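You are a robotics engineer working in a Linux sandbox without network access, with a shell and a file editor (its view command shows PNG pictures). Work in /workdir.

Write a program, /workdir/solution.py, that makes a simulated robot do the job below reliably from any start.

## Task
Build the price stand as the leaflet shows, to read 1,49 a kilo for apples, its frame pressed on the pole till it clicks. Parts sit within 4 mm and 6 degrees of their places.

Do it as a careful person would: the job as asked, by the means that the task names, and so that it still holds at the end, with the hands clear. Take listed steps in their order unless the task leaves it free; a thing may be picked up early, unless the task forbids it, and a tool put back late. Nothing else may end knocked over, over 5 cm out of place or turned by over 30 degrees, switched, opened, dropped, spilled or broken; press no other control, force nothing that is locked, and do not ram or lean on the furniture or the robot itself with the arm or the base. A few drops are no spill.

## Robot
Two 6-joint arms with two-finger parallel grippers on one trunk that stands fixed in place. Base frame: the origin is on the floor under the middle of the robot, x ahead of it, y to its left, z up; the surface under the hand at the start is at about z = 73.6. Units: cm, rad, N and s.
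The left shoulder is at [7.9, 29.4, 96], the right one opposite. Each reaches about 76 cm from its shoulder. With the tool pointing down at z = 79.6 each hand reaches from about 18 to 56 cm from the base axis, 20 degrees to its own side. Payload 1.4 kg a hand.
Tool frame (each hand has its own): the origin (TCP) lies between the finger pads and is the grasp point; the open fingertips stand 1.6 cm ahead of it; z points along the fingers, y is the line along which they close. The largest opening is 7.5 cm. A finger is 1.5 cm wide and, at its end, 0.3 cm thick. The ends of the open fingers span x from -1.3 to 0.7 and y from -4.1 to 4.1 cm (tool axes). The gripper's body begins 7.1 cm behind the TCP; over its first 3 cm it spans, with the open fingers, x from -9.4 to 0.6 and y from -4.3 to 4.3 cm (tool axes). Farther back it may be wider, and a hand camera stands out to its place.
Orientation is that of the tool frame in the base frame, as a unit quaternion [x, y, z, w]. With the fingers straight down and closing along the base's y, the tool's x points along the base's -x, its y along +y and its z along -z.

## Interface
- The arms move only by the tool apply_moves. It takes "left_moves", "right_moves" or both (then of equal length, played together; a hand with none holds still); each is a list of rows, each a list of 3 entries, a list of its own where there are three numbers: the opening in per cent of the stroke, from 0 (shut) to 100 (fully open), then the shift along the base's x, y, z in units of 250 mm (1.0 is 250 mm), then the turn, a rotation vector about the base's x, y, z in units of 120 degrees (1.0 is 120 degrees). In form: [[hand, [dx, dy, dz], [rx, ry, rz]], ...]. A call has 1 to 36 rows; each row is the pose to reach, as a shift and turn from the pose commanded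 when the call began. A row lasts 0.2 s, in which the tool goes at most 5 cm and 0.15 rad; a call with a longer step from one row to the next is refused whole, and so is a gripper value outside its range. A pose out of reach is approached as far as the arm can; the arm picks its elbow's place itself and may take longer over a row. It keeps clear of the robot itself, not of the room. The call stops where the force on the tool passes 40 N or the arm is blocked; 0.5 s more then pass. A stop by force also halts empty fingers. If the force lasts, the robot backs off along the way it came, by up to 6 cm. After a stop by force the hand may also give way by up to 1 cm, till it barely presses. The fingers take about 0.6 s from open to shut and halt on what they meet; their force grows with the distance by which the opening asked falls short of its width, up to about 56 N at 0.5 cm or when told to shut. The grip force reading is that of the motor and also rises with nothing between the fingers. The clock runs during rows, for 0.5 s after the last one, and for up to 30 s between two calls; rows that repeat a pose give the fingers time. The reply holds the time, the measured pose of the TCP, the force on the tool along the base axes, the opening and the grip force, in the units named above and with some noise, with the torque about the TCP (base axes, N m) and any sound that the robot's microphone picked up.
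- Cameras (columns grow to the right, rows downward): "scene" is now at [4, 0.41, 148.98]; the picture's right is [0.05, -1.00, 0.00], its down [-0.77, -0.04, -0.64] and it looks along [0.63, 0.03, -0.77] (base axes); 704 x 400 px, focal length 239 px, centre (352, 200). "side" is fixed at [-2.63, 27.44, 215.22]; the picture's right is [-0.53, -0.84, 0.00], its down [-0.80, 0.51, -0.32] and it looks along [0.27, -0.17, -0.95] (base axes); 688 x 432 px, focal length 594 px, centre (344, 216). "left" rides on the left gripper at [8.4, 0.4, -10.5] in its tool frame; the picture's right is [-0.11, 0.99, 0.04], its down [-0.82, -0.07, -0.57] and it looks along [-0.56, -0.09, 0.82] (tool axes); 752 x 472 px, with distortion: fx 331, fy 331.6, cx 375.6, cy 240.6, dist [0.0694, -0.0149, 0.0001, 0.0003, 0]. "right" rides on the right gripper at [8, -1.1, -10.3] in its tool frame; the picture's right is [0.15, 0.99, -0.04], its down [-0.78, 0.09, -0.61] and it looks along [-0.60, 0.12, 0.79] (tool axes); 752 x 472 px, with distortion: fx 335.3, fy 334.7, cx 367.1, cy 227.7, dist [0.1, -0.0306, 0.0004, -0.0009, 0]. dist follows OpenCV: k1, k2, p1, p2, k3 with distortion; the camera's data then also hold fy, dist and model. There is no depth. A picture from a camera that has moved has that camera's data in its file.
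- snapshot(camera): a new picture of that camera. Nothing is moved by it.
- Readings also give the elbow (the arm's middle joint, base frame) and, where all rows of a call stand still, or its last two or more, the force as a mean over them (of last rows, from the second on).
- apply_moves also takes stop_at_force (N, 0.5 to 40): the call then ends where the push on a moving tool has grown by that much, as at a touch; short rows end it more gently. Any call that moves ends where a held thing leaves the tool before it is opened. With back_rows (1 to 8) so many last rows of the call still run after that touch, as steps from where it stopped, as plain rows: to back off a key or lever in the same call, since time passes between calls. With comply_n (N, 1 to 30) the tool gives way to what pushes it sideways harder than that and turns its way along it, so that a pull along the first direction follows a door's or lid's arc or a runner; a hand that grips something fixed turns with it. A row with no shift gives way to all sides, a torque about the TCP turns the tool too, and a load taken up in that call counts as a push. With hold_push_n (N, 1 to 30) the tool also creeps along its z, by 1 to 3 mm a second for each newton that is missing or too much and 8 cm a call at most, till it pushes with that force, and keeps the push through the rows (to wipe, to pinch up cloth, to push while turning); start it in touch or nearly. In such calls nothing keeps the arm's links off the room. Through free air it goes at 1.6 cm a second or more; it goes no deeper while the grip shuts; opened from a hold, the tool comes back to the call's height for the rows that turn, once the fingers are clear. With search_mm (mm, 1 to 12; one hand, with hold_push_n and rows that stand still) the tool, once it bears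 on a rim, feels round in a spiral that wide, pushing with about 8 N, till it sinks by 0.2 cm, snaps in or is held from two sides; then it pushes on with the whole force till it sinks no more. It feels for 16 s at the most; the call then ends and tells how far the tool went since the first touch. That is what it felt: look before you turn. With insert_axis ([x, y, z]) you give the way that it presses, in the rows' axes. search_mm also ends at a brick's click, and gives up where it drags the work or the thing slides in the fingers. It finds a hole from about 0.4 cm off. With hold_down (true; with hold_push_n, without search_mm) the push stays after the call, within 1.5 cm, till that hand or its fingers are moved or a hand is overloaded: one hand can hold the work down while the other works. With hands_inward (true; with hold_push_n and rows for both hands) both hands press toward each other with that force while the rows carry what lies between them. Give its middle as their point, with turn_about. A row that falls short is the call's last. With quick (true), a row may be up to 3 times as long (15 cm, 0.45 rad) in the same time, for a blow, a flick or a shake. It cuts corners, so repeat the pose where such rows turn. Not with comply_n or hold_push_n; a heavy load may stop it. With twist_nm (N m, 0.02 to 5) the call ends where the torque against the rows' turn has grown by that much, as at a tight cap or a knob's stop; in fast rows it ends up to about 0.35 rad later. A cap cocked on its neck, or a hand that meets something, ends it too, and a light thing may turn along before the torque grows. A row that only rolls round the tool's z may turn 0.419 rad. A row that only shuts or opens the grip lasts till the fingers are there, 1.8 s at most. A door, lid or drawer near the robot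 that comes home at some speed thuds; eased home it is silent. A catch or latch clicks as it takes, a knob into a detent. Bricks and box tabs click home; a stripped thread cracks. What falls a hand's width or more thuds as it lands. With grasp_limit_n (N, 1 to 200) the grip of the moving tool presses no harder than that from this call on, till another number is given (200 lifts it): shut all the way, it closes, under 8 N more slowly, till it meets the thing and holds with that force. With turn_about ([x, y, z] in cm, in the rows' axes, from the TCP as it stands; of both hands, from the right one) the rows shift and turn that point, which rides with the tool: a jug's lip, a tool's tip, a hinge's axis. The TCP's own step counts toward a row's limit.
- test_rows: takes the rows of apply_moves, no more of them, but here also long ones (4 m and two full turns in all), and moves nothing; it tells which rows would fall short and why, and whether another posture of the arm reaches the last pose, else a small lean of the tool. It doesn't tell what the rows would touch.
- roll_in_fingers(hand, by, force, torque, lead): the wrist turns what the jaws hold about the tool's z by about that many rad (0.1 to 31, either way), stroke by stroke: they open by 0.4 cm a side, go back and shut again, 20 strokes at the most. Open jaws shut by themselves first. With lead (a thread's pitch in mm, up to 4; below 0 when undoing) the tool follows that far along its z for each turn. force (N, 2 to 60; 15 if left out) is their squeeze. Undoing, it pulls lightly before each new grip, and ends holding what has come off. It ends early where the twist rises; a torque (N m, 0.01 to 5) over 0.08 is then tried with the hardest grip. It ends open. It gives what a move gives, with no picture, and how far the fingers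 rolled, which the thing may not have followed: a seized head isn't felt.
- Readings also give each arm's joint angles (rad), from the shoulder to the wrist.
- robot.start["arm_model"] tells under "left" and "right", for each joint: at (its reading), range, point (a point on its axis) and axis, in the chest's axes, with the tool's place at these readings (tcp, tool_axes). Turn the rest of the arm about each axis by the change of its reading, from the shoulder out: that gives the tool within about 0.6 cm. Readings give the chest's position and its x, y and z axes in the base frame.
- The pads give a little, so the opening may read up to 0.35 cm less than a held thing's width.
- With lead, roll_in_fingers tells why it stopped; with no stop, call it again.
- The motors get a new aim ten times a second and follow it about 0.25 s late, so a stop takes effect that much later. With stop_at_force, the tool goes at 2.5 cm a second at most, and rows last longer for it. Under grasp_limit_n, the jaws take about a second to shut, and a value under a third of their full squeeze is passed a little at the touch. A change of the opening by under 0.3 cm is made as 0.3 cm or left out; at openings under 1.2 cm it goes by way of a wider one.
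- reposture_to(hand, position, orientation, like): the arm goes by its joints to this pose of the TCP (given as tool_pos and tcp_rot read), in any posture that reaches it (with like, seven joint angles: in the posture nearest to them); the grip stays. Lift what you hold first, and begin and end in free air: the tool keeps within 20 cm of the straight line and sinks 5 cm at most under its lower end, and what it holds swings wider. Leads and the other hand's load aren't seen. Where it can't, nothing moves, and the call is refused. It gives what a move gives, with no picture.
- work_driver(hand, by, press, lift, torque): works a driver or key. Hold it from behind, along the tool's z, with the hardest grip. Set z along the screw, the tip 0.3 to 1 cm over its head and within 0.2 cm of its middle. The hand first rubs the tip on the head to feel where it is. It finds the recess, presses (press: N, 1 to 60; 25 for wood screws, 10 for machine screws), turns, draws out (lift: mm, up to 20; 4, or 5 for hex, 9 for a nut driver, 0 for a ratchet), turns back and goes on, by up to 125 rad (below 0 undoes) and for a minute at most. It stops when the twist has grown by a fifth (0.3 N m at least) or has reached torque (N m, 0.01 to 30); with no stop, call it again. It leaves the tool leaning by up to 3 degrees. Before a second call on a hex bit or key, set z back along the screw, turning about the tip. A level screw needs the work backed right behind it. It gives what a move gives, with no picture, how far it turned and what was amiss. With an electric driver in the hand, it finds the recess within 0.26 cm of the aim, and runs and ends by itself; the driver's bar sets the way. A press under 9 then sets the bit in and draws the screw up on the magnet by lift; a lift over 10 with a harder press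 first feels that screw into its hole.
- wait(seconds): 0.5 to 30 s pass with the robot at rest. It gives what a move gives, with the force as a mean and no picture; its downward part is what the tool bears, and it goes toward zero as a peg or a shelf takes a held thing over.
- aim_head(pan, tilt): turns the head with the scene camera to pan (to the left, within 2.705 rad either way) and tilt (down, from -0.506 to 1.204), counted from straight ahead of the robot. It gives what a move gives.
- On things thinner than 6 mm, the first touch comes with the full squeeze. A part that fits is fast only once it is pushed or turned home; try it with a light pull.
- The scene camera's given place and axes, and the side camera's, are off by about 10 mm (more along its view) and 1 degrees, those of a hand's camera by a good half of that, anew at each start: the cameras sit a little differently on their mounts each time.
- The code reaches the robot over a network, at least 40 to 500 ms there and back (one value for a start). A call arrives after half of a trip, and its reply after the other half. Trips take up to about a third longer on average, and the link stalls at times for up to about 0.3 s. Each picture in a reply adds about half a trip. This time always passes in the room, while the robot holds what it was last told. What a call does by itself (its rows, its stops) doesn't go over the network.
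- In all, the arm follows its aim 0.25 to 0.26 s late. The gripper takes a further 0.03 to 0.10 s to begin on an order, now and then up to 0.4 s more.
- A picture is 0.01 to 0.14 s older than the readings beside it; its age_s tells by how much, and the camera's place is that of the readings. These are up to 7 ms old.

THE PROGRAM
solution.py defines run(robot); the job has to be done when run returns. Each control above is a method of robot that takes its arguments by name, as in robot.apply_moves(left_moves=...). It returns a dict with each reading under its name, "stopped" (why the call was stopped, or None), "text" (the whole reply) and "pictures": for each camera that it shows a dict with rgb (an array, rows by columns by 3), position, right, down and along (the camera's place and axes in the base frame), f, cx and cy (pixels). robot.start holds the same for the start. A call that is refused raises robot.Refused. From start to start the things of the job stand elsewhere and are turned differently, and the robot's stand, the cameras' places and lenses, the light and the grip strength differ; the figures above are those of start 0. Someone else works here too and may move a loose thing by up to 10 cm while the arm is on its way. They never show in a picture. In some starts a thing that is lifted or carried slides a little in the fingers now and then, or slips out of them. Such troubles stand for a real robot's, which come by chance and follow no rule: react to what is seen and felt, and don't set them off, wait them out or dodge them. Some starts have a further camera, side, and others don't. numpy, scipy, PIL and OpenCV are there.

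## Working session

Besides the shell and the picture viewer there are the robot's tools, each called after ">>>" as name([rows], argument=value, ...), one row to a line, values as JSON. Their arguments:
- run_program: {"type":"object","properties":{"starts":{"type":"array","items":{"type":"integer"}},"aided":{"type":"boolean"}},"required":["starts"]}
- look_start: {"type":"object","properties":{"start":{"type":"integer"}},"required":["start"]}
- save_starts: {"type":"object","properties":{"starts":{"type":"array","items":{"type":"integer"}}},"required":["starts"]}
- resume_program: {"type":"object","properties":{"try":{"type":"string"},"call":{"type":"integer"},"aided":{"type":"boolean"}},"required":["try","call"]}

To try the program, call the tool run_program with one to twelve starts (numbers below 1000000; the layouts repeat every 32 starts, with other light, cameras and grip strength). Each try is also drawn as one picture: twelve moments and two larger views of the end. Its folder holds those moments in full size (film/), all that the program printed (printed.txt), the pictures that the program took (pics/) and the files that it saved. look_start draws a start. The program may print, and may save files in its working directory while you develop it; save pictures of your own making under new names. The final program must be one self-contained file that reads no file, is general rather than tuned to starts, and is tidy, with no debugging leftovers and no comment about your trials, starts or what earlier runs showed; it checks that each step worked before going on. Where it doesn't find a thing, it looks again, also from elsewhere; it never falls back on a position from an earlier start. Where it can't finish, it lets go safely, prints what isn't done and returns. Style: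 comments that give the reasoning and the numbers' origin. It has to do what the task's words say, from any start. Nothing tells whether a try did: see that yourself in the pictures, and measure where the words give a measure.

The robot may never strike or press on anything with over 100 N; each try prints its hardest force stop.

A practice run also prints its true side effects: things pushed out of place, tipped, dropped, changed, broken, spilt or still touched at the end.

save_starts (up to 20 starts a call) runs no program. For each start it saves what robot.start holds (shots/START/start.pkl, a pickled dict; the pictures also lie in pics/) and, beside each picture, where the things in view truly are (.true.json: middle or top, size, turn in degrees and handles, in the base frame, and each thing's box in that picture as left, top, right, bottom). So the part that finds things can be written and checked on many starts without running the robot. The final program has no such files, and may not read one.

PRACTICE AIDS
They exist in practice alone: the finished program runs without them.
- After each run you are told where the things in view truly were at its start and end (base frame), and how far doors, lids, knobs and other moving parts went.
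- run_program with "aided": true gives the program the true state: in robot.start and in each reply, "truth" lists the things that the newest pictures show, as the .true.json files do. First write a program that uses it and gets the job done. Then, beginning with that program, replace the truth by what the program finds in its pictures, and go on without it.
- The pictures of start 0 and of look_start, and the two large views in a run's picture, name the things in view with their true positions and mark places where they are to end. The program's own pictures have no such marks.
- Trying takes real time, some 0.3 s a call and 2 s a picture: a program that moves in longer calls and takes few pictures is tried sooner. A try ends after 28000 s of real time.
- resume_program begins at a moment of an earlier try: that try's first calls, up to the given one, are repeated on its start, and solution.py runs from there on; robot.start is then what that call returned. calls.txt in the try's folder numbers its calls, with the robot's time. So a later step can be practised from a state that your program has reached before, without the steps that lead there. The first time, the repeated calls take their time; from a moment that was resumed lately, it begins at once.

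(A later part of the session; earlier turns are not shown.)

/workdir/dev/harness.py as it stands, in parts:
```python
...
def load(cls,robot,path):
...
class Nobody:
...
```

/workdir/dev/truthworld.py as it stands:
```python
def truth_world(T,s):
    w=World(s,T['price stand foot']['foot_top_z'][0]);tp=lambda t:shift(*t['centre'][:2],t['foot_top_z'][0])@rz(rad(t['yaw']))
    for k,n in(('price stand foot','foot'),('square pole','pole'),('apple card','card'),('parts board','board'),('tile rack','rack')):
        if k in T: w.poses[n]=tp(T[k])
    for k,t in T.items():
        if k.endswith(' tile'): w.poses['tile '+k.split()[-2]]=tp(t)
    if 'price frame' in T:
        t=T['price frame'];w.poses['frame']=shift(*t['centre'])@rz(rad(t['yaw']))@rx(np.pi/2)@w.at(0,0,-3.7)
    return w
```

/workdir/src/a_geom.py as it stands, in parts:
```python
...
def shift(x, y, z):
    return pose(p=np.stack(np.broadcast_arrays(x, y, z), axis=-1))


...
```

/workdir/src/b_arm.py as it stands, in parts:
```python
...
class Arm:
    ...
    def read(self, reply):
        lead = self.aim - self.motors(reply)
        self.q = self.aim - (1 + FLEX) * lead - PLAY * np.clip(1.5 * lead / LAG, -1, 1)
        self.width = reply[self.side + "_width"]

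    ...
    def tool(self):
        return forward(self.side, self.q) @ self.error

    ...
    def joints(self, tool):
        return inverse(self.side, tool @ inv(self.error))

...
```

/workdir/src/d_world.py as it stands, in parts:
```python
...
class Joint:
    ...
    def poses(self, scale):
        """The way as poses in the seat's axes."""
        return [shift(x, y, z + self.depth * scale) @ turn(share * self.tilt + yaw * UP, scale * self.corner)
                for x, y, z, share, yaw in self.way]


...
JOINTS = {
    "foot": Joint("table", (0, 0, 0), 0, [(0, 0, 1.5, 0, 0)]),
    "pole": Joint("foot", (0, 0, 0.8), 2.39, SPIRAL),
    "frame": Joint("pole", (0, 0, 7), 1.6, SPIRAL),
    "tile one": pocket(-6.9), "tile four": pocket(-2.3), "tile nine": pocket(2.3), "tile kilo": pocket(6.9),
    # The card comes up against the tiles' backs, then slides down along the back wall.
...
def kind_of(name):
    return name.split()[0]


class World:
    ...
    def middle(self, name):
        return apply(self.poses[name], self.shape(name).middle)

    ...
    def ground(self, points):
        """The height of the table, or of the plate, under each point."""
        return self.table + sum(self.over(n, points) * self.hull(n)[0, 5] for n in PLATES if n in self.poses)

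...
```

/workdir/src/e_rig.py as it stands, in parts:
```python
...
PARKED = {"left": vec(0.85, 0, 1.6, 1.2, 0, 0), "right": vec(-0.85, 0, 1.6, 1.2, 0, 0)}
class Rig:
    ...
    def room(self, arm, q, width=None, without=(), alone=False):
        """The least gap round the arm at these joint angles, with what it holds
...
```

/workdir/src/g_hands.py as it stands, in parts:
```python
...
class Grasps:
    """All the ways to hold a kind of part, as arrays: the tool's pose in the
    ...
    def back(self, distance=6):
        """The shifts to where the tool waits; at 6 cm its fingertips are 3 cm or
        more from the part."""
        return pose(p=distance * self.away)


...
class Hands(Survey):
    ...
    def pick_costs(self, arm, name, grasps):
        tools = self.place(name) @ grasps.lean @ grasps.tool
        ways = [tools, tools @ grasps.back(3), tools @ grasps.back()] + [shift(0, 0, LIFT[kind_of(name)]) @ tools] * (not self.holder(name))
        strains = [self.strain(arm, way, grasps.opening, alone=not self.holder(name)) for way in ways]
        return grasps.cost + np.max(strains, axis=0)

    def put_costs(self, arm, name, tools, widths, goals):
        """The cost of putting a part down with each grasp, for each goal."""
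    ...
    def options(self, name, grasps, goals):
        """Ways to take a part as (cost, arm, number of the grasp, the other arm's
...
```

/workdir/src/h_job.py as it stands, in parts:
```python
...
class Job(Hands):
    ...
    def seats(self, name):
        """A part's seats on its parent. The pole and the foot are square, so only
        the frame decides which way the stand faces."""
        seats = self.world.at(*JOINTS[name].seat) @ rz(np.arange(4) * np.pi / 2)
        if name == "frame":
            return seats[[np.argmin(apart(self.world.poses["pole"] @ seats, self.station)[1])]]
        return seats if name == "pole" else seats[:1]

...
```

```bash
cd /workdir; cat dev/lg.sh dev/ks.py dev/harness.py dev/quiet.py dev/replay.py; ls runs/041_start219 runs/041_start219/pics | head -80
```

```text
#!/bin/bash
# lg.sh run from to : compact log between calls
awk -v a=$2 -v b=$3 '{if(match($0,/(look|mv|seek| )\[[0-9]+\]/)){s=substr($0,RSTART,RLENGTH);gsub(/[^0-9]/,"",s);n=s+0} if(n>=a&&n<=b)print}' /workdir/runs/$1*/log.txt | grep -v "^time\|checkpoint" | sed -E 's/ q \[[^]]*\]//; s/([0-9]\.[0-9])[0-9]([] ])/\1\2/g; s/ +/ /g; s/\[ /[/g; s/ \]/]/g; s/ doubt\[[^]]*\] [0-9.]+s//' | cut -c1-${4:-230}
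# ks.py run scale names...  : sheet of the debug drawings
import sys,glob,cv2,numpy as np
exec(open('/workdir/dev/bundle.py').read())
d=glob.glob(f'/workdir/runs/{sys.argv[1]}*')[0];h=int(sys.argv[2]);ims=[]
for k in sys.argv[3:]:
    for f in sorted(glob.glob(f'{d}/k{k}*.jpg')):
        im=cv2.imread(f)[...,::-1];s=min(h/im.shape[0],1.6*h/im.shape[1],1.5);im=cv2.resize(im,None,fx=s,fy=s,interpolation=cv2.INTER_AREA).copy()
        cv2.putText(im,f.split('/')[-1][1:-4],(2,14),0,.5,(255,0,255),2);ims.append(im)
sheet(ims,'/workdir/pics/m.png',1800)
import json,re,pickle,os,time,glob,traceback
np.set_printoptions(precision=2,suppress=True,linewidth=200)
exec(open('/workdir/dev/bundle.py').read())
exec(open('/workdir/dev/truthworld.py').read())
class Proxy:
    def __init__(s,r,n=0): s.r=r;s.n=n;s.start=r.start;s.Refused=r.Refused;s.truth={t['name']:t for t in r.start.get('truth',[])};s.verbose=False
    def __getattr__(s,k):
        f=getattr(s.r,k)
        def call(**kw):
            s.n+=1
            try: rep=s.rep=f(**kw)
            except s.Refused as e: print(f'   [{s.n}] {k}: NOTE refused',e);s.n-=1;raise
            for t in rep.get('truth') or []: s.truth[t['name']]=t
            t=rep.get('text','')
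            odd=[l for l in t.split('\n') if l and not re.match(r"(left|right)(_\w+|_mean force|_joint angles| joints allow a turn about the tool's z of):|chest |head pan|t:|truth|taken|stops so far",l)]
            if rep.get('stopped') or odd: print(f'   [{s.n}] {k}: NOTE',odd)
            return rep
        return call
def deg(x): return np.r_[x[:3],np.degrees(x[3:])]
_look=Rig.look
def look(self,arms,names,focus=(),**kw):
    before={n:self.place(n) for n in names};e0={a.side:a.tool for a in arms};d=[round(float(a.doubt),2) for a in arms];t=time.time();self.last=None
    with open('looks.pkl','ab') as fh: pickle.dump((self.robot.n,dumps(self),[a.side for a in arms],names,focus,kw),fh)
    try: r=_look(self,arms,names,focus,**kw)
    finally:
        f=self.last
        if f is not None:
            print(f' look[{self.robot.n}] {"+".join(a.side[0] for a in arms)} doubt{d} {time.time()-t:.1f}s S{self.shares}',' '.join(f'{n.split()[-1]}:'+'/'.join(f'{f.quality(n,v)[0]:.2f}' for v in f.views) for n in names),
              *[f'd{a.side[0]}{deg(twist(inv(e0[a.side])@a.tool))}' for a in arms],*[f'd_{n}{deg(twist(inv(before[n])@self.place(n)))}' for n in focus])
            for v in f.views: cv2.imwrite(f'k{self.robot.n:03d}{v[0]}.jpg',draw(f,v,2,True)[...,::-1],[1,88])
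    return r
Rig.look=look
import sys,types
_m=sys.modules['sol']=types.ModuleType('sol')
for _k,_v in list(globals().items()):
    if isinstance(_v,type) and _v.__module__==__name__: _v.__module__='sol';setattr(_m,_k,_v)
def dumps(g):
    r,last,sh=g.robot,getattr(g,'last',None),g.world.shapes;g.robot=g.left.robot=g.right.robot=g.last=g.world.shapes=None
    vs=[a.view for a in g.arms];g.left.view=g.right.view=None
    b=pickle.dumps((r.n,g.__dict__));g.left.view,g.right.view=vs;g.robot=g.left.robot=g.right.robot=r;g.last=last;g.world.shapes=sh
    return b
def save(g,tag):
    open(f'state_{tag}.pkl','wb').write(dumps(g));print(f'== checkpoint {tag} at call {g.robot.n}')
def load(cls,robot,path):
    n,d=pickle.loads(open(path,'rb').read() if isinstance(path,str) else path);g=cls.__new__(cls);g.__dict__=d
    g.robot=g.left.robot=g.right.robot=Proxy(robot,n);g.world.shapes=World(g.world.scale,0).shapes
    g.left.other,g.right.other=g.right,g.left
    for a in g.arms: a.__dict__.setdefault('errors',[])
    for k,(p,s,seat) in g.world.rests.items():
        for S in (ON_TABLE,ENTERED,SEATED,LYING,STANDING):
            if tuple(s)==S: g.world.rests[k]=(p,S,seat)
    return g
def resume(robot,run,n):
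    "state as it was before the look that began after call n"
    fh=open(glob.glob(f'/workdir/runs/{run}*')[0]+'/looks.pkl','rb')
    while True:
        r=pickle.load(fh)
        if r[0]==n: break
    g=load(Job,robot,r[1]);return g,[getattr(g,s) for s in r[2]],r[3],r[4]
_follow=Arm.follow
def follow(self,path,*a):
    q0=self.q.copy();lag=self.lag.copy();r=_follow(self,path,*a)
    with open('moves.pkl','ab') as fh: pickle.dump((self.robot.n,self.side,q0,np.array(path),self.q.copy(),self.aim.copy(),lag,self.held),fh)
    d=deg(twist(inv(forward(self.side,path[-1]))@forward(self.side,self.q)))
    print(f'   mv[{self.robot.n}] {self.side[0]} {sys._getframe(1).f_code.co_name} {apart(forward(self.side,q0),forward(self.side,path[-1]))[0]:.1f} miss',(forward(self.side,self.q)-forward(self.side,path[-1]))[:3,3],'q',np.round(1000*(self.q-path[-1])).astype(int),'F',self.robot.rep[self.side+'_ft_force'])
    return r
Arm.follow=follow
def states(run):
    fh=open(glob.glob(f'/workdir/runs/{run}*')[0]+'/looks.pkl','rb');out={}
    while True:
        try: r=pickle.load(fh)
        except EOFError: return out
        out[r[0]]=r
class Nobody:
    Refused=Exception;start={}
def offline(run,n=None):
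    S=states(run);g=load(Job,Nobody(),S[max(k for k in S if n is None or k<=n)][1])
    for a in g.arms: a.__dict__.setdefault('load',0)
    return g
Job.mark=lambda g,n:save(g,n.split()[-1])
def moves(run):
    fh=open(glob.glob(f'/workdir/runs/{run}*')[0]+'/moves.pkl','rb');out=[]
    while True:
        try: out.append(pickle.load(fh))
        except EOFError: return out

def checkpoint(robot,pattern):
    for path in glob.glob(f'/workdir/runs/{pattern}'):
        g=load(Job,robot,path)
        if all(np.abs(a.motors(robot.start)-a.q).max()<0.012 for a in g.arms):
            print(path)
            for a in g.arms: a.reset(robot.start)
            return g

def note(self,*a):
    if len(a)==4 and np.shape(a[1])==(4,4): print('    cand',a[0],a[1][:3,3],'yaw %.0f up %.2f col %.2f edge %.2f'%(np.degrees(yaw_of(a[1])),a[1][2,2],a[2],a[3]))
    else: print(*[deg(x) if np.shape(x)==(6,) else np.round(x,2) if not isinstance(x,str) else x for x in a])
    if a[0]=='=====': save(self,'before_'+a[1].split()[-1]);print('time %.0f'%(time.time()-T0))
T0=time.time()
Survey.note=note
_seek=Survey.seek
def seek(self,views,v,name,*a):
    t=time.time();r=_seek(self,views,v,name,*a);print(f' seek[{self.robot.n}]',name,v,r,'%.1fs'%(time.time()-t),self.world.rests.get(name,[0])[0])
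    if name in('tile 6',) or len(views)==1 and (v!='scene' or 'tile one' in self.world.poses):
        f=self.scene([n for n in self.world.poses if not self.holder(n)],views);f.match(2)
        for k in views: cv2.imwrite(f'k{self.robot.n:03d}s{k[0]}.jpg',draw(f,k,2,True)[...,::-1],[1,88])
    return r
Survey.seek=seek
_figure=Survey.figure
def figure(self,views,v,name):
    r=_figure(self,views,v,name);print(' figure',name,v,r);return r
Survey.figure=figure
def run(robot):
    g=Job(Proxy(robot));g.build();save(g,'end');print('time %.0f'%(time.time()-T0),'calls',g.robot.n)
_run=run
def run(robot):
    out=sys.stdout
    with open('log.txt','w',buffering=1) as sys.stdout:
        try: _run(robot)
        except BaseException: traceback.print_exc(file=sys.stdout);print('CRASH',traceback.format_exc()[-300:],file=out)
    sys.stdout=out
# offline replay of recorded looks
import glob,json,pickle,sys,time,os
for _f in sorted(glob.glob('/workdir/src/*.py')): exec(compile(open(_f).read(),_f,'exec'))
exec(open('/workdir/dev/harness.py').read());Rig.look=_look
def looks(run):
    d=glob.glob(f'/workdir/runs/{run}*')[0];out={};fh=open(d+'/looks.pkl','rb')
    files=sorted((f for f in glob.glob(d+'/pics/*.png') if not f.split('/')[-1].startswith('000_')),key=lambda f:int(f.split('/')[-1].split('_')[0]))
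    calls=[int(l.split()[0]) for l in open(d+'/calls.txt') if 'snapshot' in l];pic=dict(zip(calls[::-1],files[::-1]))
    while True:
        try: r=pickle.load(fh)
        except EOFError: break
        out[r[0]+len(r[2])]=(*r,pic)
    return out
class Player:
    Refused=Exception;start={}
    def __init__(s,n,pic): s.n=n;s.pic=pic
    def snapshot(s,camera):
        s.n+=1;f=s.pic[s.n];assert camera in f.split('/')[-1],(camera,f);p=json.load(open(f[:-3]+'json'));p['rgb']=cv2.imread(f)[...,::-1]
        return dict(pictures={camera:p})
def state(rec):
    n,b,sides,names,focus,kw,pic=rec;g=load(Job,Player(n,pic),b)
    return g,[getattr(g,s) for s in sides],names,focus
def again(rec):
    g,arms,names,focus=state(rec)
    try: g.look(arms,names,focus,**rec[5])
    except Trouble as e: print('TROUBLE',e)
    return g
runs/041_start219:
calls.txt
film
film.png
k008l.jpg
k010r.jpg
k010sl.jpg
k010sr.jpg
k010ss.jpg
k013l.jpg
k015l.jpg
k017l.jpg
k023l.jpg
k026l.jpg
k031l.jpg
k034l.jpg
k036l.jpg
k038l.jpg
k043l.jpg
k051ss.jpg
k053l.jpg
k053sl.jpg
k056ss.jpg
k058l.jpg
k058sl.jpg
k061ss.jpg
k063l.jpg
k063sl.jpg
k066ss.jpg
k068l.jpg
k068sl.jpg
k070l.jpg
log.txt
looks.pkl
moves.pkl
pics
printed.txt
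solution.py
state_before_foot.pkl
state_before_pole.pkl
state_before_survey.pkl
state_end.pkl

runs/041_start219/pics:
000_left.json
000_left.png
000_right.json
000_right.png
000_scene.json
000_scene.png
000_side.json
000_side.png
004_left.json
004_left.png
005_right.json
005_right.png
007_scene.json
007_scene.png
010_left.json
010_left.png
013_right.json
013_right.png
017_left.json
017_left.png
020_left.json
020_left.png
022_left.json
022_left.png
030_left.json
030_left.png
034_left.json
034_left.png
040_left.json
040_left.png
044_left.json
044_left.png
047_left.json
047_left.png
049_left.json
049_left.png
```

```bash
cd /workdir; cat runs/041_start219/printed.txt | cut -c1-220 | tail -50; cat dev/feas3.py
```

```text
exec(open('dev/lib.py').read())
def job(s):
    g=Job(Fake(start(s)));T=truth(s);w=g.world=truth_world(T,SC[s])
    if 'leaflet' in T: t=T['leaflet'];w.poses['leaflet']=shift(*t['centre'][:2],w.table)@rz(rad(t['yaw']))@shift(0,-4.6,0)@rx(rad(-19))
    for n in list(w.poses): w.settle(n,w.poses[n])
    for b in g.arms: b.q=PARKED[b.side].copy()
    return g
if __name__=='__main__':
  for s,n in((11,'frame'),(12,'frame'),(16,'frame'),(24,'frame'),(19,'pole')):
    g=job(s);w=g.world;w.poses['foot']=shift(33,-3,w.table)@rz(-.8)
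    if n=='frame': w.poses['pole']=w.poses['foot']@w.at(0,0,.8)
    G=Grasps(w,n);a=g.left;tools=w.poses[n]@G.lean@G.tool;S=[];R=[]
    for way in (tools,tools@BACK,shift(0,0,3)@tools):
        q,sl=a.joints(way);S.append(sl);R.append(g.room(a,q,G.opening,alone=True))
    S,R=np.array(S),np.array(R);m=np.minimum(S.min(0),3*R.min(0))
    for i in np.argsort(-m)[:4]: print(s,n,G.tool[i][:3,3],'z',tools[i][:3,2],'x',tools[i][:3,0],'slack',S[:,i],'room',R[:,i])
```

```bash
cd /workdir; dev/lg.sh 041_start219 40 60; python3 dev/ks.py 041_start219 400 051 053 058; cat dev/lib.py dev/truthworld.py
```

```text
 mv[40] l settle 0.2 miss [0.1 -0. 0.0] F [-1.2, 1.0, 0.5]
 mv[41] l grip 0.0 miss [-0.0 0.0 -0.0] F [-3.3, 0.6, 0.0]
 mv[42] l trace 3.5 miss [-0.2 -0.0 -0.1] F [0.0, 0.9, -2.0]
 look[43] l S[0.6] pole:0.8 board:0.6 card:0.7 dl[0.0 -0. 0.0 -0.3 0.0 0.0] d_pole[-0.0 0.2 -0.0 1.1 0.5 0.3]
 mv[44] l travel 3.1 miss [0.0 0.2 -0.0] F [4.0, -1.0, 0.1]
 mv[45] l grip 0.0 miss [-0.0 -0. -0.0] F [-0.2, -1.4, -1.5]
 mv[46] l grip 0.0 miss [-0. -0.0 0.] F [1.2, -0.7, -1.0]
Trouble with the DROP: pole
Trouble with the pole: dropped on purpose
===== pole
 mv[47] l grip 0.0 miss [-0.0 -0. 0.] F [1.3, 0.3, -0.1]
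 mv[48] l trace 5.0 miss [0.2 0.1 0.0] F [3.1, -1.5, 0.1]
 mv[49] l travel 44.1 miss [0.0 0.0 0.1] F [1.5, -0.2, -1.1]
 cand foot [29.3 -3.1 74.2] yaw 135 up 1.0 col 0.9 edge 0.82
 cand foot [29.3 -3.1 74.2] yaw 135 up 1.0 col 0.9 edge 0.82
 cand foot [29.3 -3.1 74.2] yaw 136 up 1.0 col 0.9 edge 0.82
 cand foot [29.3 -3.1 74.2] yaw 136 up 1.0 col 0.9 edge 0.82
 cand foot [29.3 -3.1 74.2] yaw 135 up 1.0 col 0.9 edge 0.82
 cand foot [29.3 -3.1 74.2] yaw 135 up 1.0 col 0.9 edge 0.83
 cand foot [29.3 -3.1 74.2] yaw 135 up 1.0 col 0.9 edge 0.82
 seek[51] foot scene True 0.5s table
 cand board [50.4 30.2 74.2] yaw -77 up 1.0 col 0.8 edge 0.67
 cand board [50.4 30.2 74.2] yaw -77 up 1.0 col 0.8 edge 0.66
 cand board [50.4 30.2 74.2] yaw -77 up 1.0 col 0.8 edge 0.66
 cand board [50.4 30.2 74.2] yaw -77 up 1.0 col 0.8 edge 0.66
 cand board [50.3 30.1 74.3] yaw -77 up 1.0 col 0.8 edge 0.66
 cand board [50.3 30.1 74.2] yaw -77 up 1.0 col 0.8 edge 0.66
 cand board [50.4 30.2 74.2] yaw -77 up 1.0 col 0.8 edge 0.66
 seek[51] board scene True 0.8s table
 cand rack [50.2 -21.4 74.2] yaw -85 up 1.0 col 0.8 edge 0.56
 cand rack [50.1 -21.4 74.2] yaw -85 up 1.0 col 0.8 edge 0.56
 cand rack [50.2 -21.4 74.2] yaw -85 up 1.0 col 0.8 edge 0.56
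 cand rack [50.2 -21.4 74.2] yaw -85 up 1.0 col 0.7 edge 0.56
 cand rack [54.1 -17.8 74.2] yaw -172 up 1.0 col 0.3 edge 0.17
 cand rack [50.2 -21.4 74.2] yaw -85 up 1.0 col 0.8 edge 0.56
 cand rack [50.2 -21.4 74.2] yaw -85 up 1.0 col 0.8 edge 0.56
 seek[51] rack scene True 1.3s table
 cand pole [46.1 33.5 75.2] yaw -105 up 1.0 col 0.4 edge 0.20
 cand pole [41.1 22.6 74.2] yaw -74 up 1.0 col 0.5 edge 0.43
 cand pole [46.9 34.2 75.2] yaw -89 up 1.0 col 0.4 edge 0.29
 cand pole [49.8 19.0 74.9] yaw -138 up 0.0 col 0.7 edge 0.75
 cand pole [43.9 32.2 75.9] yaw 96 up -0.0 col 0.5 edge 0.51
 cand pole [39.7 30.2 74.9] yaw -135 up -0.0 col 0.5 edge 0.34
 cand pole [49.6 17.4 74.1] yaw -86 up 1.0 col 0.3 edge 0.59
 seek[51] pole scene True 0.6s board
 mv[52] l travel 40.1 miss [-1.4 0.2 -0.8] F [-3.5, 0.8, -0.1]
 look[53] l S[0.7] foot:0.0 board:0.7 rack:0.0 dl[-0.4 0.1 -0.3 0.1 0.1 0.5]
 cand pole [38.2 31.6 74.2] yaw -176 up 1.0 col 0.6 edge 0.08
 cand pole [39.9 31.2 74.2] yaw -177 up 1.0 col 0.6 edge 0.05
 cand pole [41.5 24.0 74.2] yaw -88 up 1.0 col 0.6 edge 0.17
 cand pole [49.1 18.6 75.6] yaw -141 up -0.0 col 0.8 edge 0.78
 cand pole [44.4 31.8 75.0] yaw 14 up -0.0 col 0.3 edge 0.29
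 cand pole [49.3 18.8 74.9] yaw -139 up 0.0 col 0.8 edge 0.74
 cand pole [49.1 18.6 75.6] yaw -141 up -0.0 col 0.8 edge 0.78
 seek[53] pole left True 0.5s board
Trouble with the pole: no hand can reach the pole
===== pole
 mv[54] l travel 39.5 miss [0.2 0.3 0.3] F [1.8, 0.8, -0.6]
 cand foot [29.3 -3.1 74.2] yaw 135 up 1.0 col 0.9 edge 0.82
 cand foot [29.3 -3.1 74.2] yaw 136 up 1.0 col 0.9 edge 0.82
 cand foot [29.3 -3.1 74.2] yaw 135 up 1.0 col 0.9 edge 0.82
 cand foot [29.3 -3.1 74.2] yaw 135 up 1.0 col 0.9 edge 0.82
 cand foot [29.3 -3.1 74.2] yaw 136 up 1.0 col 0.9 edge 0.82
 cand foot [29.3 -3.1 74.2] yaw 135 up 1.0 col 0.9 edge 0.82
 cand foot [29.3 -3.1 74.2] yaw 135 up 1.0 col 0.9 edge 0.82
 seek[56] foot scene True 0.6s table
 cand board [50.5 30.3 74.2] yaw -77 up 1.0 col 0.7 edge 0.71
 cand board [50.5 30.3 74.2] yaw -77 up 1.0 col 0.8 edge 0.71
 cand board [50.5 30.3 74.2] yaw -78 up 1.0 col 0.7 edge 0.72
 cand board [50.4 30.2 74.2] yaw -77 up 1.0 col 0.7 edge 0.71
 cand board [50.5 30.3 74.2] yaw -78 up 1.0 col 0.8 edge 0.71
 cand board [50.5 30.2 74.2] yaw -77 up 1.0 col 0.8 edge 0.71
 cand board [50.5 30.3 74.2] yaw -77 up 1.0 col 0.8 edge 0.71
 seek[56] board scene True 0.8s table
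 cand rack [50.2 -21.4 74.2] yaw -85 up 1.0 col 0.8 edge 0.57
 cand rack [50.2 -21.4 74.2] yaw -85 up 1.0 col 0.8 edge 0.57
 cand rack [50.2 -21.4 74.2] yaw -85 up 1.0 col 0.8 edge 0.57
 cand rack [54.1 -17.8 74.2] yaw -172 up 1.0 col 0.3 edge 0.18
 cand rack [50.1 -20.4 74.2] yaw -86 up 1.0 col 0.6 edge 0.33
 cand rack [50.2 -21.4 74.2] yaw -85 up 1.0 col 0.8 edge 0.56
 cand rack [50.2 -21.4 74.2] yaw -85 up 1.0 col 0.8 edge 0.56
 seek[56] rack scene True 1.3s table
 cand pole [40.8 22.3 74.2] yaw -97 up 1.0 col 0.5 edge 0.32
 cand pole [44.5 30.6 75.2] yaw -150 up 1.0 col 0.4 edge 0.39
 cand pole [54.4 43.4 74.2] yaw -164 up 1.0 col 0.4 edge 0.81
 cand pole [44.6 32.5 75.1] yaw 11 up 0.0 col 0.3 edge 0.68
 cand pole [49.9 19.2 74.8] yaw -136 up 0.0 col 0.7 edge 0.72
 cand pole [49.6 18.9 75.0] yaw -140 up -0.0 col 0.7 edge 0.75
 cand pole [49.6 19.0 75.0] yaw -138 up 0.0 col 0.7 edge 0.73
 seek[56] pole scene True 0.5s board
 mv[57] l travel 40.1 miss [-0.9 0.1 -0.6] F [-2.6, 0.8, 0.4]
 look[58] l S[0.7] foot:0.0 board:0.7 rack:0.0 dl[-0.0 0.1 -0.2 -1. -0.3 -0.0]
 cand pole [38.5 30.4 74.2] yaw 179 up 1.0 col 0.6 edge 0.05
 cand pole [41.3 22.8 74.2] yaw -100 up 1.0 col 0.6 edge 0.12
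 cand pole [39.7 29.9 74.2] yaw -147 up 1.0 col 0.5 edge 0.04
 cand pole [49.1 17.7 75.7] yaw -140 up -0.0 col 0.8 edge 0.77
 cand pole [44.1 31.4 75.3] yaw 14 up -0.0 col 0.3 edge 0.36
 cand pole [37.6 24.7 75.0] yaw 92 up -0.0 col 0.3 edge 0.17
 cand pole [49.1 17.7 75.7] yaw -140 up -0.0 col 0.8 edge 0.77
 seek[58] pole left True 0.5s board
Trouble with the pole: no hand can reach the pole
===== pole
 mv[59] l travel 39.6 miss [-0.0 0.2 0.4] F [0.7, -0.4, -1.0]
 cand foot [29.3 -3.1 74.2] yaw 135 up 1.0 col 0.9 edge 0.83
 cand foot [29.3 -3.1 74.2] yaw 136 up 1.0 col 0.9 edge 0.82
 cand foot [29.3 -3.1 74.2] yaw 135 up 1.0 col 0.9 edge 0.82
 cand foot [29.3 -3.1 74.2] yaw 135 up 1.0 col 0.9 edge 0.83
 cand foot [29.3 -3.1 74.2] yaw 136 up 1.0 col 0.9 edge 0.82
 cand foot [29.3 -3.1 74.2] yaw 135 up 1.0 col 0.9 edge 0.83
 cand foot [29.3 -3.1 74.2] yaw 135 up 1.0 col 0.9 edge 0.82
import glob,json,pickle,sys,time,os
for _f in sorted(glob.glob('/workdir/src/*.py')): exec(compile(open(_f).read(),_f,'exec'))
np.set_printoptions(precision=2,suppress=True,linewidth=180)
SC={int(k):v for k,v in json.load(open('/workdir/dev/scales.json')).items()}
exec(open('/workdir/dev/bundle.py').read())
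def truth(s):
    T={}
    for f in sorted(glob.glob(f'/workdir/shots/{s}/pics/*.true.json')):
        for t in json.load(open(f))['things']: T[t['name']]=t
    return T
def start(s): return pickle.load(open(f'/workdir/shots/{s}/start.pkl','rb'))
class Fake:
    def __init__(s,st): s.start=st
exec(open('/workdir/dev/truthworld.py').read())
def data(s): return pickle.load(open(sorted(glob.glob(f'/workdir/runs/*_start{s}/data.pkl'))[-1],'rb'))
def truth_world(T,s):
    w=World(s,T['price stand foot']['foot_top_z'][0]);tp=lambda t:shift(*t['centre'][:2],t['foot_top_z'][0])@rz(rad(t['yaw']))
    for k,n in(('price stand foot','foot'),('square pole','pole'),('apple card','card'),('parts board','board'),('tile rack','rack')):
        if k in T: w.poses[n]=tp(T[k])
    for k,t in T.items():
        if k.endswith(' tile'): w.poses['tile '+k.split()[-2]]=tp(t)
    if 'price frame' in T:
        t=T['price frame'];w.poses['frame']=shift(*t['centre'])@rz(rad(t['yaw']))@rx(np.pi/2)@w.at(0,0,-3.7)
    return w
```

View /workdir/pics/m.png

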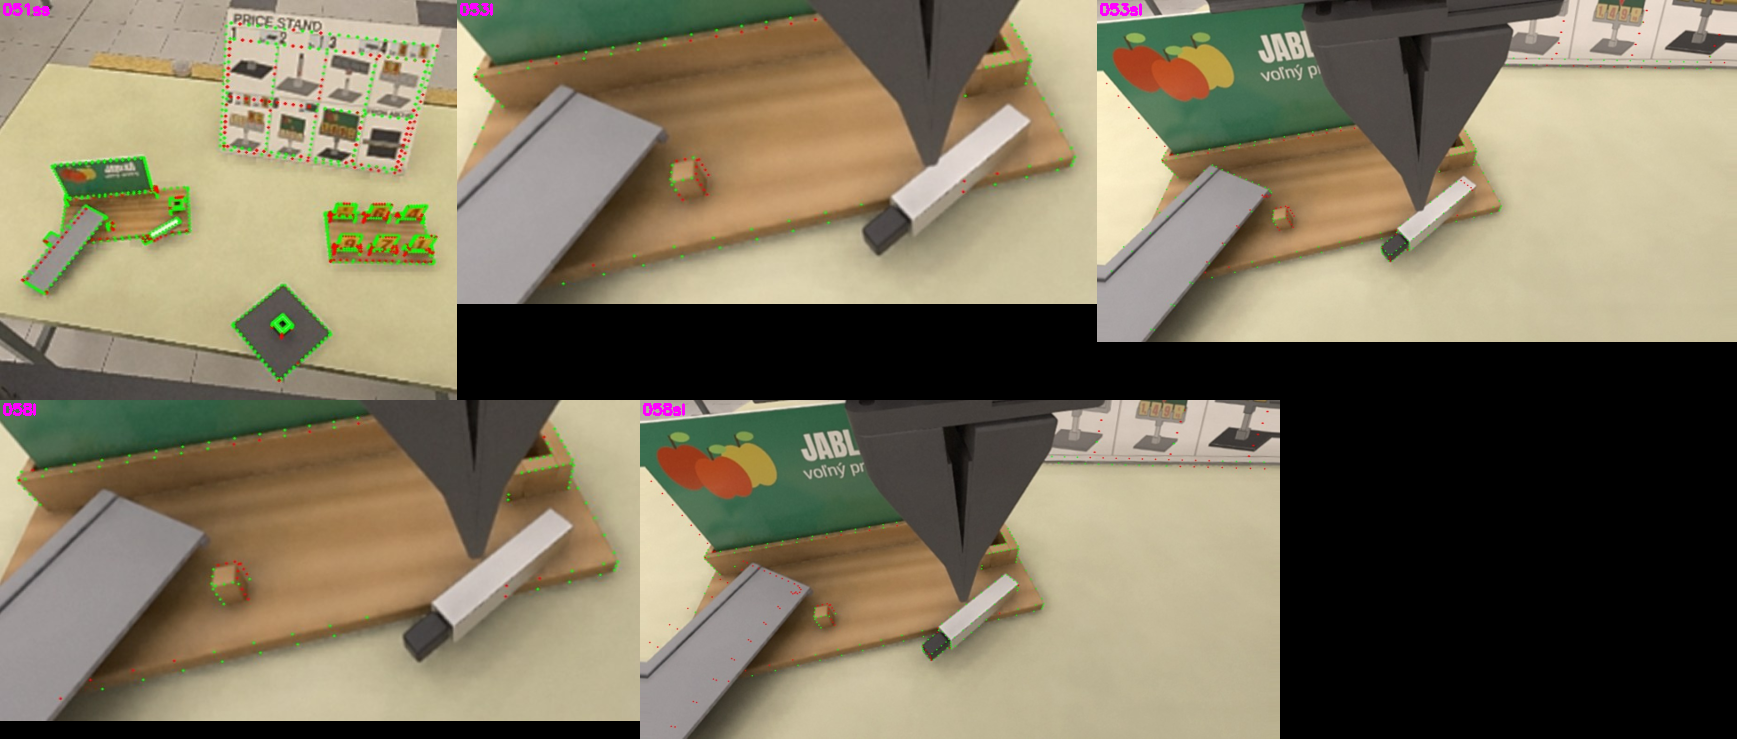

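```bash
cd /workdir; cat > dev/why.py <<'E'
# why.py run name : why no hand can reach
exec(open('dev/replay.py').read())
run,name=sys.argv[1],sys.argv[2]
d=glob.glob(f'runs/{run}*')[0]
g=load(Job,Nobody(),d+'/state_'+(sys.argv[3] if len(sys.argv)>3 else 'end')+'.pkl');w=g.world
for a in g.arms: a.q=PARKED[a.side].copy()
print(w.poses[name],w.rests[name],'table',w.table,'ground',w.ground(w.middle(name)),w.middle(name))
G=Grasps(w,kind_of(name));goals=w.poses[JOINTS[name].parent]@g.seats(name)
for g.daring in (0,1):
  for a in g.arms:
    pk=g.pick_costs(a,name,G);pt=g.put_costs(a,name,G.tool,G.width,goals).min(0)
    print(g.daring,a.side,'picks',np.isfinite(pk).sum(),'puts',np.isfinite(pt).sum(),'both',np.isfinite(pk+pt).sum())
    tools=w.poses[name]@G.lean@G.tool;S=[];R=[]
    for way in (tools,tools@G.back(3),tools@G.back(),shift(0,0,3)@tools):
        q,sl=a.joints(way);S.append(sl);R.append(g.room(a,q,G.opening,alone=True))
    S,R=np.array(S),np.array(R);m=np.minimum(S.min(0),3*R.min(0))
    if g.daring:
      for i in np.argsort(-m)[:3]: print('   ',G.tool[i][:3,3],'z',tools[i][:3,2],'x',tools[i][:3,0],'slack',S[:,i],'room',R[:,i])
  o=g.options(name,G,goals);print('options',len(o),[(round(c,1),a.side,i,t is not None) for c,a,i,t in o[:5]])
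E
for x in "041_start219 pole" "041_start203 pole"; do python3 dev/why.py $x; done;  python3 dev/why.py 041_start217 "tile nine"; python3 dev/why.py 041_start221 "tile one"
```

```text
[[-0.75 -0.01 -0.66 48.93]
 [-0.66  0.04  0.75 17.62]
 [ 0.01  1.   -0.04 75.73]
 [ 0.    0.    0.    1.  ]] ('board', (0.4, 0.4, 0.4, 0.05, 0.05, 0.05), None) table 74.27666362010233 ground 75.23202387662624 [46.23 20.72 75.57]
0 left picks 0 puts 124 both 0
0 right picks 0 puts 92 both 0
options 0 []
1 left picks 0 puts 124 both 0
    [0.   1.3  1.91] z [ 0.01 -0.04 -1.  ] x [-0.66  0.75 -0.04] slack [7.57 7.14 6.52 7.07] room [0.06 1.74 4.41 1.69]
    [0.   1.26 2.25] z [ 0.18 -0.23 -0.96] x [-0.63  0.72 -0.3 ] slack [13.07 13.18 13.06 12.52] room [-0.02  2.26  4.92  1.76]
    [0.   1.3  5.54] z [ 0.01 -0.04 -1.  ] x [-0.66  0.75 -0.04] slack [10.5  10.04  9.37  9.98] room [-0.08  2.41  5.02  2.38]
1 right picks 0 puts 92 both 0
    [0.   0.   5.54] z [ 0.74  0.63 -0.22] x [-0.66  0.75 -0.04] slack [9.23 8.49 6.57 9.59] room [-1.97 -1.3  -0.63 -0.2 ]
    [0.   0.   5.54] z [ 0.89  0.42 -0.2 ] x [-0.44  0.89 -0.09] slack [8.99 8.95 7.74 9.12] room [-2.04 -1.43 -0.82 -0.21]
    [0.   0.   5.54] z [ 0.74  0.63 -0.22] x [ 0.66 -0.75  0.04] slack [6.45 9.23 8.28 7.45] room [-2.06 -1.4  -0.73 -0.2 ]
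options 0 []
[[ 0.82 -0.    0.57 44.83]
 [-0.57 -0.05  0.82  5.02]
 [ 0.03 -1.   -0.04 74.72]
 [ 0.    0.    0.    1.  ]] ('table', (0.4, 0.4, 0.4, 0.05, 0.05, 0.05), None) table 74.37656593717138 ground 74.37656593717138 [47.17  8.42 74.56]
0 left picks 0 puts 104 both 0
0 right picks 0 puts 116 both 0
options 0 []
1 left picks 0 puts 116 both 0
    [-0.   -1.3   1.92] z [-0.   -0.05 -1.  ] x [ 0.57  0.82 -0.04] slack [7.36 7.08 6.59 7.  ] room [-0.11  2.4   5.1   2.36]
    [-0.   -1.3   1.92] z [-0.   -0.05 -1.  ] x [-0.57 -0.82  0.04] slack [7.4  7.11 6.63 7.06] room [-0.12  2.4   3.89  2.36]
    [-0.   -1.26  1.58] z [ 0.15  0.17 -0.98] x [-0.55 -0.81 -0.22] slack [8.17 7.88 7.39 7.77] room [-0.17  2.25  4.92  2.3 ]
1 right picks 0 puts 116 both 0
    [-0.   -1.13  1.27] z [ 0.28  0.37 -0.88] x [-0.49 -0.74 -0.47] slack [5.72 6.85 7.8  5.44] room [-0.24  1.96  4.47  2.24]
    [ 0.   -0.92  1.  ] z [ 0.4   0.55 -0.73] x [-0.4  -0.62 -0.68] slack [11.66 13.56 15.3  11.53] room [-0.29  1.61  4.04  2.19]
    [-0.   -1.26  1.58] z [ 0.15  0.17 -0.98] x [-0.55 -0.81 -0.22] slack [-0.62 -0.25 -0.05 -0.91] room [-0.2   2.23  4.92  2.19]
options 0 []
[[  1.     0.     0.08  40.83]
 [  0.08  -0.    -1.   -12.62]
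 [ -0.     1.    -0.    75.01]
 [  0.     0.     0.     1.  ]] ('rack', (0.4, 0.4, 0.4, 0.05, 0.05, 0.05), None) table 74.17149009134016 ground 75.13200354743118 [ 41.04 -15.4   75.01]
0 left picks 0 puts 29 both 0
0 right picks 0 puts 28 both 0
options 0 []
1 left picks 0 puts 29 both 0
    [-0.    1.56  0.54] z [ 0.03 -0.5  -0.87] x [-0.07  0.86 -0.5 ] slack [4.59 5.44 6.09 4.25] room [-0.35  0.77  1.38  0.6 ]
    [-0.    1.69  0.83] z [ 0.02 -0.34 -0.94] x [-0.07  0.94 -0.34] slack [0.92 1.36 1.64 0.54] room [-0.35  0.81  1.19  0.76]
    [-0.    1.77  1.13] z [ 0.01 -0.17 -0.99] x [-0.08  0.98 -0.17] slack [-2.86 -2.81 -2.92 -3.23] room [-0.52 -0.15  1.07 -0.42]
1 right picks 0 puts 28 both 0
    [0.   1.8  1.44] z [-0.  0. -1.] x [ 0.08 -1.   -0.  ] slack [13.71 13.18 12.43 13.19] room [-0.35  0.84  1.32  0.85]
    [-0.    1.77  1.13] z [ 0.01 -0.17 -0.99] x [ 0.08 -0.98  0.17] slack [11.73 11.04 10.14 11.3 ] room [-0.35  0.76  0.45  0.84]
    [0.   1.8  1.44] z [-0.  0. -1.] x [-0.08  1.    0.  ] slack [4.26 4.26 4.27 4.26] room [-0.35  0.83  1.32  0.84]
options 0 []
[[ -0.24  -0.     0.97  45.99]
 [ -0.97   0.02  -0.24 -36.9 ]
 [ -0.02  -1.    -0.01  74.58]
 [  0.     0.     0.     1.  ]] ('rack', (0.4, 0.4, 0.4, 0.05, 0.05, 0.05), None) table 73.51764877781393 ground 74.53321515466722 [ 48.85 -37.62  74.56]
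0 left picks 0 puts 25 both 0
0 right picks 0 puts 48 both 0
options 0 []
1 left picks 0 puts 25 both 0
    [ 0.   -1.56  0.62] z [ 0.48 -0.11 -0.87] x [ 0.84 -0.22  0.49] slack [-15.23 -14.46 -13.81 -15.29] room [-0.02  1.26  0.93  0.87]
    [ 0.   -1.69  0.91] z [ 0.33 -0.07 -0.94] x [ 0.91 -0.23  0.33] slack [-17.75 -17.32 -17.01 -17.91] room [-0.27  0.37  1.72  0.07]
    [ 0.   -1.56  0.62] z [ 0.48 -0.11 -0.87] x [-0.84  0.22 -0.49] slack [-18.97 -18.24 -17.63 -19.2 ] room [-0.35  0.93  2.35  0.23]
1 right picks 0 puts 51 both 0
    [ 0.   -1.77  1.21] z [ 0.16 -0.02 -0.99] x [-0.96  0.24 -0.17] slack [11.48 11.49 11.28 11.  ] room [-0.35  1.25  2.83  1.22]
    [ 0.   -1.8   1.52] z [-0.    0.02 -1.  ] x [-0.97  0.24  0.01] slack [6.96 6.53 5.9  6.55] room [-0.35  0.9   2.36  0.87]
    [ 0.   -1.56  0.62] z [ 0.48 -0.11 -0.87] x [-0.84  0.22 -0.49] slack [19.08 18.05 17.3  19.52] room [-0.35  0.75  3.19  1.14]
options 0 []
```

```bash
cd /workdir; for r in 217 218 220 221; do ls runs/041_start$r/k*.jpg | tail -22 | xargs -n1 basename | tr '\n' ' '; echo; done; dev/lg.sh 041_start218 205 262 200 | grep -v "cand foot\|cand board\|cand rack"
```

```text
k184l.jpg k184r.jpg k190l.jpg k190r.jpg k193r.jpg k195r.jpg k197r.jpg k200r.jpg k208ss.jpg k210r.jpg k210sr.jpg k212r.jpg k212sr.jpg k215ss.jpg k217r.jpg k217sr.jpg k220ss.jpg k222r.jpg k222sr.jpg k225ss.jpg k227r.jpg k227sr.jpg 
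k189r.jpg k195l.jpg k195r.jpg k198r.jpg k200r.jpg k202r.jpg k209r.jpg k217ss.jpg k219r.jpg k219sr.jpg k221r.jpg k221sr.jpg k223r.jpg k225r.jpg k227r.jpg k232r.jpg k237ss.jpg k239r.jpg k243ss.jpg k245r.jpg k249ss.jpg k251r.jpg 
k161ss.jpg k163r.jpg k163sr.jpg k165r.jpg k165sr.jpg k168r.jpg k168sr.jpg k170r.jpg k170sr.jpg k172r.jpg k172sr.jpg k176ss.jpg k178r.jpg k178sr.jpg k180r.jpg k180sr.jpg k182r.jpg k182sr.jpg k185r.jpg k185sr.jpg k187r.jpg k187sr.jpg 
k143sr.jpg k146ss.jpg k148r.jpg k148sr.jpg k150r.jpg k150sr.jpg k152r.jpg k152sr.jpg k155ss.jpg k157r.jpg k157sr.jpg k159r.jpg k159sr.jpg k161r.jpg k161sr.jpg k164ss.jpg k166r.jpg k166sr.jpg k168r.jpg k168sr.jpg k170r.jpg k170sr.jpg 
 mv[205] r settle 0.3 miss [-0.0 -0.0 0.0] F [0.3, 0.9, -2.3]
 mv[206] r settle 0.1 miss [0.0 -0. -0.] F [0.9, 0.9, -0.6]
 mv[207] r grip 0.0 miss [0. -0.0 -0.0] F [-0.1, 0.0, -0.4]
 mv[208] r trace 4.0 miss [0.1 0.0 0.0] F [-0.2, 1.1, -2.1]
 look[209] r S[0.6] nine:0.6 rack:0.7 seven:0.6 kilo:0.4 six:0.8 dr[-0.0 0.0 -0.0 0.2 -0.0 0.0] d_tile nine[-0.0 0. -0.0 0.1 0.1 0.3]
 mv[210] r travel 4.6 miss [0.2 0.1 0.2] F [1.3, 1.1, -0.5]
 [211] apply_moves: NOTE ['heard: thud']
 mv[211] r grip 0.0 miss [-0.0 -0.0 -0.0] F [0.6, 0.5, 0.0]
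 mv[212] r grip 0.0 miss [0.0 -0.0 -0.0] F [1.1, 0.0, -0.2]
Trouble with the DROP: tile nine
Trouble with the tile nine: dropped on purpose
===== tile nine
 mv[213] r grip 0.0 miss [-0.0 0.0 -0.] F [1.0, -0.2, -0.6]
 mv[215] r travel 42.0 miss [-0.0 -0.0 -0.2] F [-0.2, 1.3, -1.2]
 seek[217] foot scene True 0.9s table
 seek[217] board scene True 0.8s table
 seek[217] rack scene True 1.2s table
 cand tile nine [34.9 -22.8 75.7] yaw -11 up 1.0 col 0.7 edge 0.30
 cand tile nine [36.5 -21.3 75.7] yaw -135 up 1.0 col 0.4 edge 0.42
 cand tile nine [33.0 -22.4 75.7] yaw 8 up 1.0 col 0.4 edge 0.43
 cand tile nine [38.8 -19.5 76.1] yaw 0 up -0.0 col 0.4 edge 0.57
 cand tile nine [35.8 -24.5 75.7] yaw -1 up 0.0 col 0.7 edge 0.34
 cand tile nine [34.3 -21.3 75.9] yaw -135 up 0.0 col 0.6 edge 0.39
 cand tile nine [29.8 -13.6 74.6] yaw -73 up 1.0 col 0.5 edge 0.49
 seek[217] tile nine scene True 0.5s rack
 mv[218] r travel 42.4 miss [-0.0 0.0 0.2] F [1.2, -0.9, 0.8]
 look[219] r S[0.8] foot:0.9 board:0.9 rack:0.8 dr[0.3 0.0 -0.0 0.3 0.1 -0.0]
 cand tile nine [34.5 -22.4 75.7] yaw -23 up 1.0 col 0.6 edge 0.21
 cand tile nine [33.9 -21.5 75.7] yaw -88 up 1.0 col 0.5 edge 0.36
 cand tile nine [35.1 -21.8 75.7] yaw -141 up 1.0 col 0.6 edge 0.26
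 cand tile nine [36.8 -24.9 75.9] yaw -9 up -0.0 col 0.6 edge 0.27
 cand tile nine [37.7 -19.0 75.8] yaw -7 up -0.0 col 0.5 edge 0.42
 cand tile nine [39.1 -20.2 76.1] yaw -26 up 0.0 col 0.4 edge 0.24
 cand tile nine [29.3 -14.3 74.7] yaw -80 up 1.0 col 0.5 edge 0.30
 seek[219] tile nine right True 0.5s rack
 figure tile nine right back
 mv[220] r travel 15.4 miss [0.2 -0.1 -0.0] F [-3.5, 0.9, -0.3]
 look[221] r S[0.6] foot:0.0 board:0.0 rack:0.6 dr[0.4 0.0 -0.6 0.9 2.2 -0.4]
 cand tile nine [34.4 -22.5 75.7] yaw 88 up 1.0 col 0.6 edge 0.61
 cand tile nine [34.4 -22.3 75.7] yaw 59 up 1.0 col 0.6 edge 0.43
 cand tile nine [36.6 -21.4 75.7] yaw 159 up 1.0 col 0.4 edge 0.33
 cand tile nine [29.6 -22.3 75.8] yaw 88 up -0.0 col 0.7 edge 0.83
 cand tile nine [35.1 -22.5 75.8] yaw 88 up 0.0 col 0.7 edge 0.78
 cand tile nine [33.0 -20.3 75.9] yaw 179 up 0.0 col 0.7 edge 0.18
 cand tile nine [34.7 -22.5 75.7] yaw 90 up 1.0 col 0.6 edge 0.62
 seek[221] tile nine right True 0.7s rack
 figure tile nine right back
 mv[222] r travel 6.5 miss [0.0 -0.0 0.0] F [2.1, 0.0, 0.0]
 look[223] r S[0.7] rack:0.7 nine:0.9 seven:0.3 kilo:0.6 six:0.8 dr[0.2 0.0 -0.1 -0.3 -0.0 -0.1] d_tile nine[0.0 0.0 -1.6 1.2 -0.2 0.9]
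 mv[224] r trace 1.9 miss [-0.0 0.2 0.0] F [0.1, -1.1, 1.2]
 look[225] r S[0.7] rack:0.7 nine:0.9 seven:0.2 kilo:0.7 six:0.8 dr[-0.0 -0.0 -0.0 0.3 0.1 0.0] d_tile nine[-0.1 -0.0 -0.0 -0.2 0.2 -0.3]
 mv[226] r trace 3.6 miss [-0.1 0.0 -0.0] F [0.4, 0.6, 1.7]
 look[227] r S[0.6] rack:0.6 nine:0.9 seven:0.3 kilo:0.7 six:0.8 dr[0.0 0. -0.0 -0.0 -0.1 -0.0] d_tile nine[0.0 0.0 0.0 0.0 -0.1 -0.2]
 mv[228] r settle 0.2 miss [-0.1 -0.0 -0.0] F [1.8, 0.9, -2.2]
 mv[230] r grip 0.0 miss [0.0 -0.0 -0.0] F [0.3, 0.6, 0.5]
 mv[231] r trace 4.0 miss [-0.1 -0.0 -0.3] F [-0.6, 0.7, -4.3]
 look[232] r S[0.25, 0.2] nine:0.5 rack:0.2 seven:0.4 kilo:0.1 six:0.2 dr[0. 0. 0. 0. 0. 0.] d_tile nine[0. 0. 0. 0. 0. 0.]
Trouble with the tile nine: the tile nine can't be seen where expected
===== tile nine
 mv[233] r grip 0.0 miss [0.0 0.0 0.] F [1.0, 0.7, -3.1]
 mv[234] r trace 5.0 miss [-0.1 -0.0 -0.4] F [0.7, -1.0, -3.0]
 mv[235] r travel 36.4 miss [-0.1 0.1 -0.8] F [-0.2, 0.0, -4.6]
 seek[237] foot scene True 0.9s table
 seek[237] board scene True 0.8s table
 seek[237] rack scene False 0.0s table
 seek[237] rack scene True 0.9s table
 mv[238] r travel 49.3 miss [0.3 -0.4 -0.6] F [0.3, -0.4, -1.5]
 look[239] r S[0.27, 0.3] nine:0.3 dr[0. 0. 0. 0. 0. 0.] d_tile nine[0. 0. 0. 0. 0. 0.]
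Trouble with the tile nine: the tile nine can't be seen where expected
===== tile nine
 mv[240] r grip 0.0 miss [-0. 0.0 0.0] F [-0.4, -0.8, -2.1]
 [241] apply_moves: NOTE ['heard: thud, thud, thud, thud']
 mv[241] r travel 49.2 miss [0.0 0.0 0.1] F [0.2, -0.5, -1.5]
 seek[243] foot scene True 0.8s table
 seek[243] board scene True 0.7s table
 seek[243] rack scene True 0.9s table
 mv[244] r travel 49.3 miss [0.1 0.0 0.0] F [-2.2, -1.3, 0.2]
 look[245] r S[0.16, 0.1] nine:0.1 dr[0. 0. 0. 0. 0. 0.] d_tile nine[0. 0. 0. 0. 0. 0.]
Trouble with the tile nine: the tile nine can't be seen where expected
===== tile nine
 mv[246] r grip 0.0 miss [-0.0 0.0 0.0] F [-0.2, -0.3, -1.0]
 mv[247] r travel 49.4 miss [-0.0 -0.2 0.1] F [2.2, -1.4, 1.5]
 seek[249] foot scene True 0.8s table
 seek[249] board scene True 0.7s table
 seek[249] rack scene True 0.9s table
 mv[250] r travel 51.0 miss [0.0 0.0 0.4] F [0.4, -0.7, 1.7]
 look[251] r S[0.07, 0.0] nine:0.0 dr[0. 0. 0. 0. 0. 0.] d_tile nine[0. 0. 0. 0. 0. 0.]
Trouble with the tile nine: the tile nine can't be seen where expected
Not done: tile nine, tile kilo, card, check
 mv[252] r grip 0.0 miss [-0.0 0.0 0.0] F [0.7, 0.1, 0.5]
 mv[253] r travel 50.7 miss [0.0 0.1 -0.0] F [1.0, 0.1, -1.7]
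 mv[254] r grip 0.0 miss [-0.0 0.0 0.0] F [-0.2, 0.5, -1.2]
 mv[255] r travel 24.0 miss [-0.0 -0.0 0.0] F [0.5, -0.3, 0.9]
 mv[256] r trace 4.3 miss [0.1 0.3 2.3] F [-2.4, 3.5, 33.1]
 mv[257] r grip 0.0 miss [0.3 -0.1 0.3] F [-0.7, 0.4, 9.6]
 mv[258] r grip 0.0 miss [-0.0 0. -0.] F [-0.2, 1.6, 0.7]
 mv[259] r trace 5.0 miss [-0.0 0.0 0.0] F [0.5, 0.2, -1.6]
 mv[260] r travel 20.7 miss [0.0 -0.0 0.1] F [-1.7, 2.0, -2.4]
```

```bash
cd /workdir; python3 dev/ks.py 041_start218 380 217 219s 221s 223 227 232; cp pics/m.png pics/m1.png;  python3 dev/ks.py 041_start220 380 161 163s 165s 168s 170s 172s
```

```text
(no output)
```

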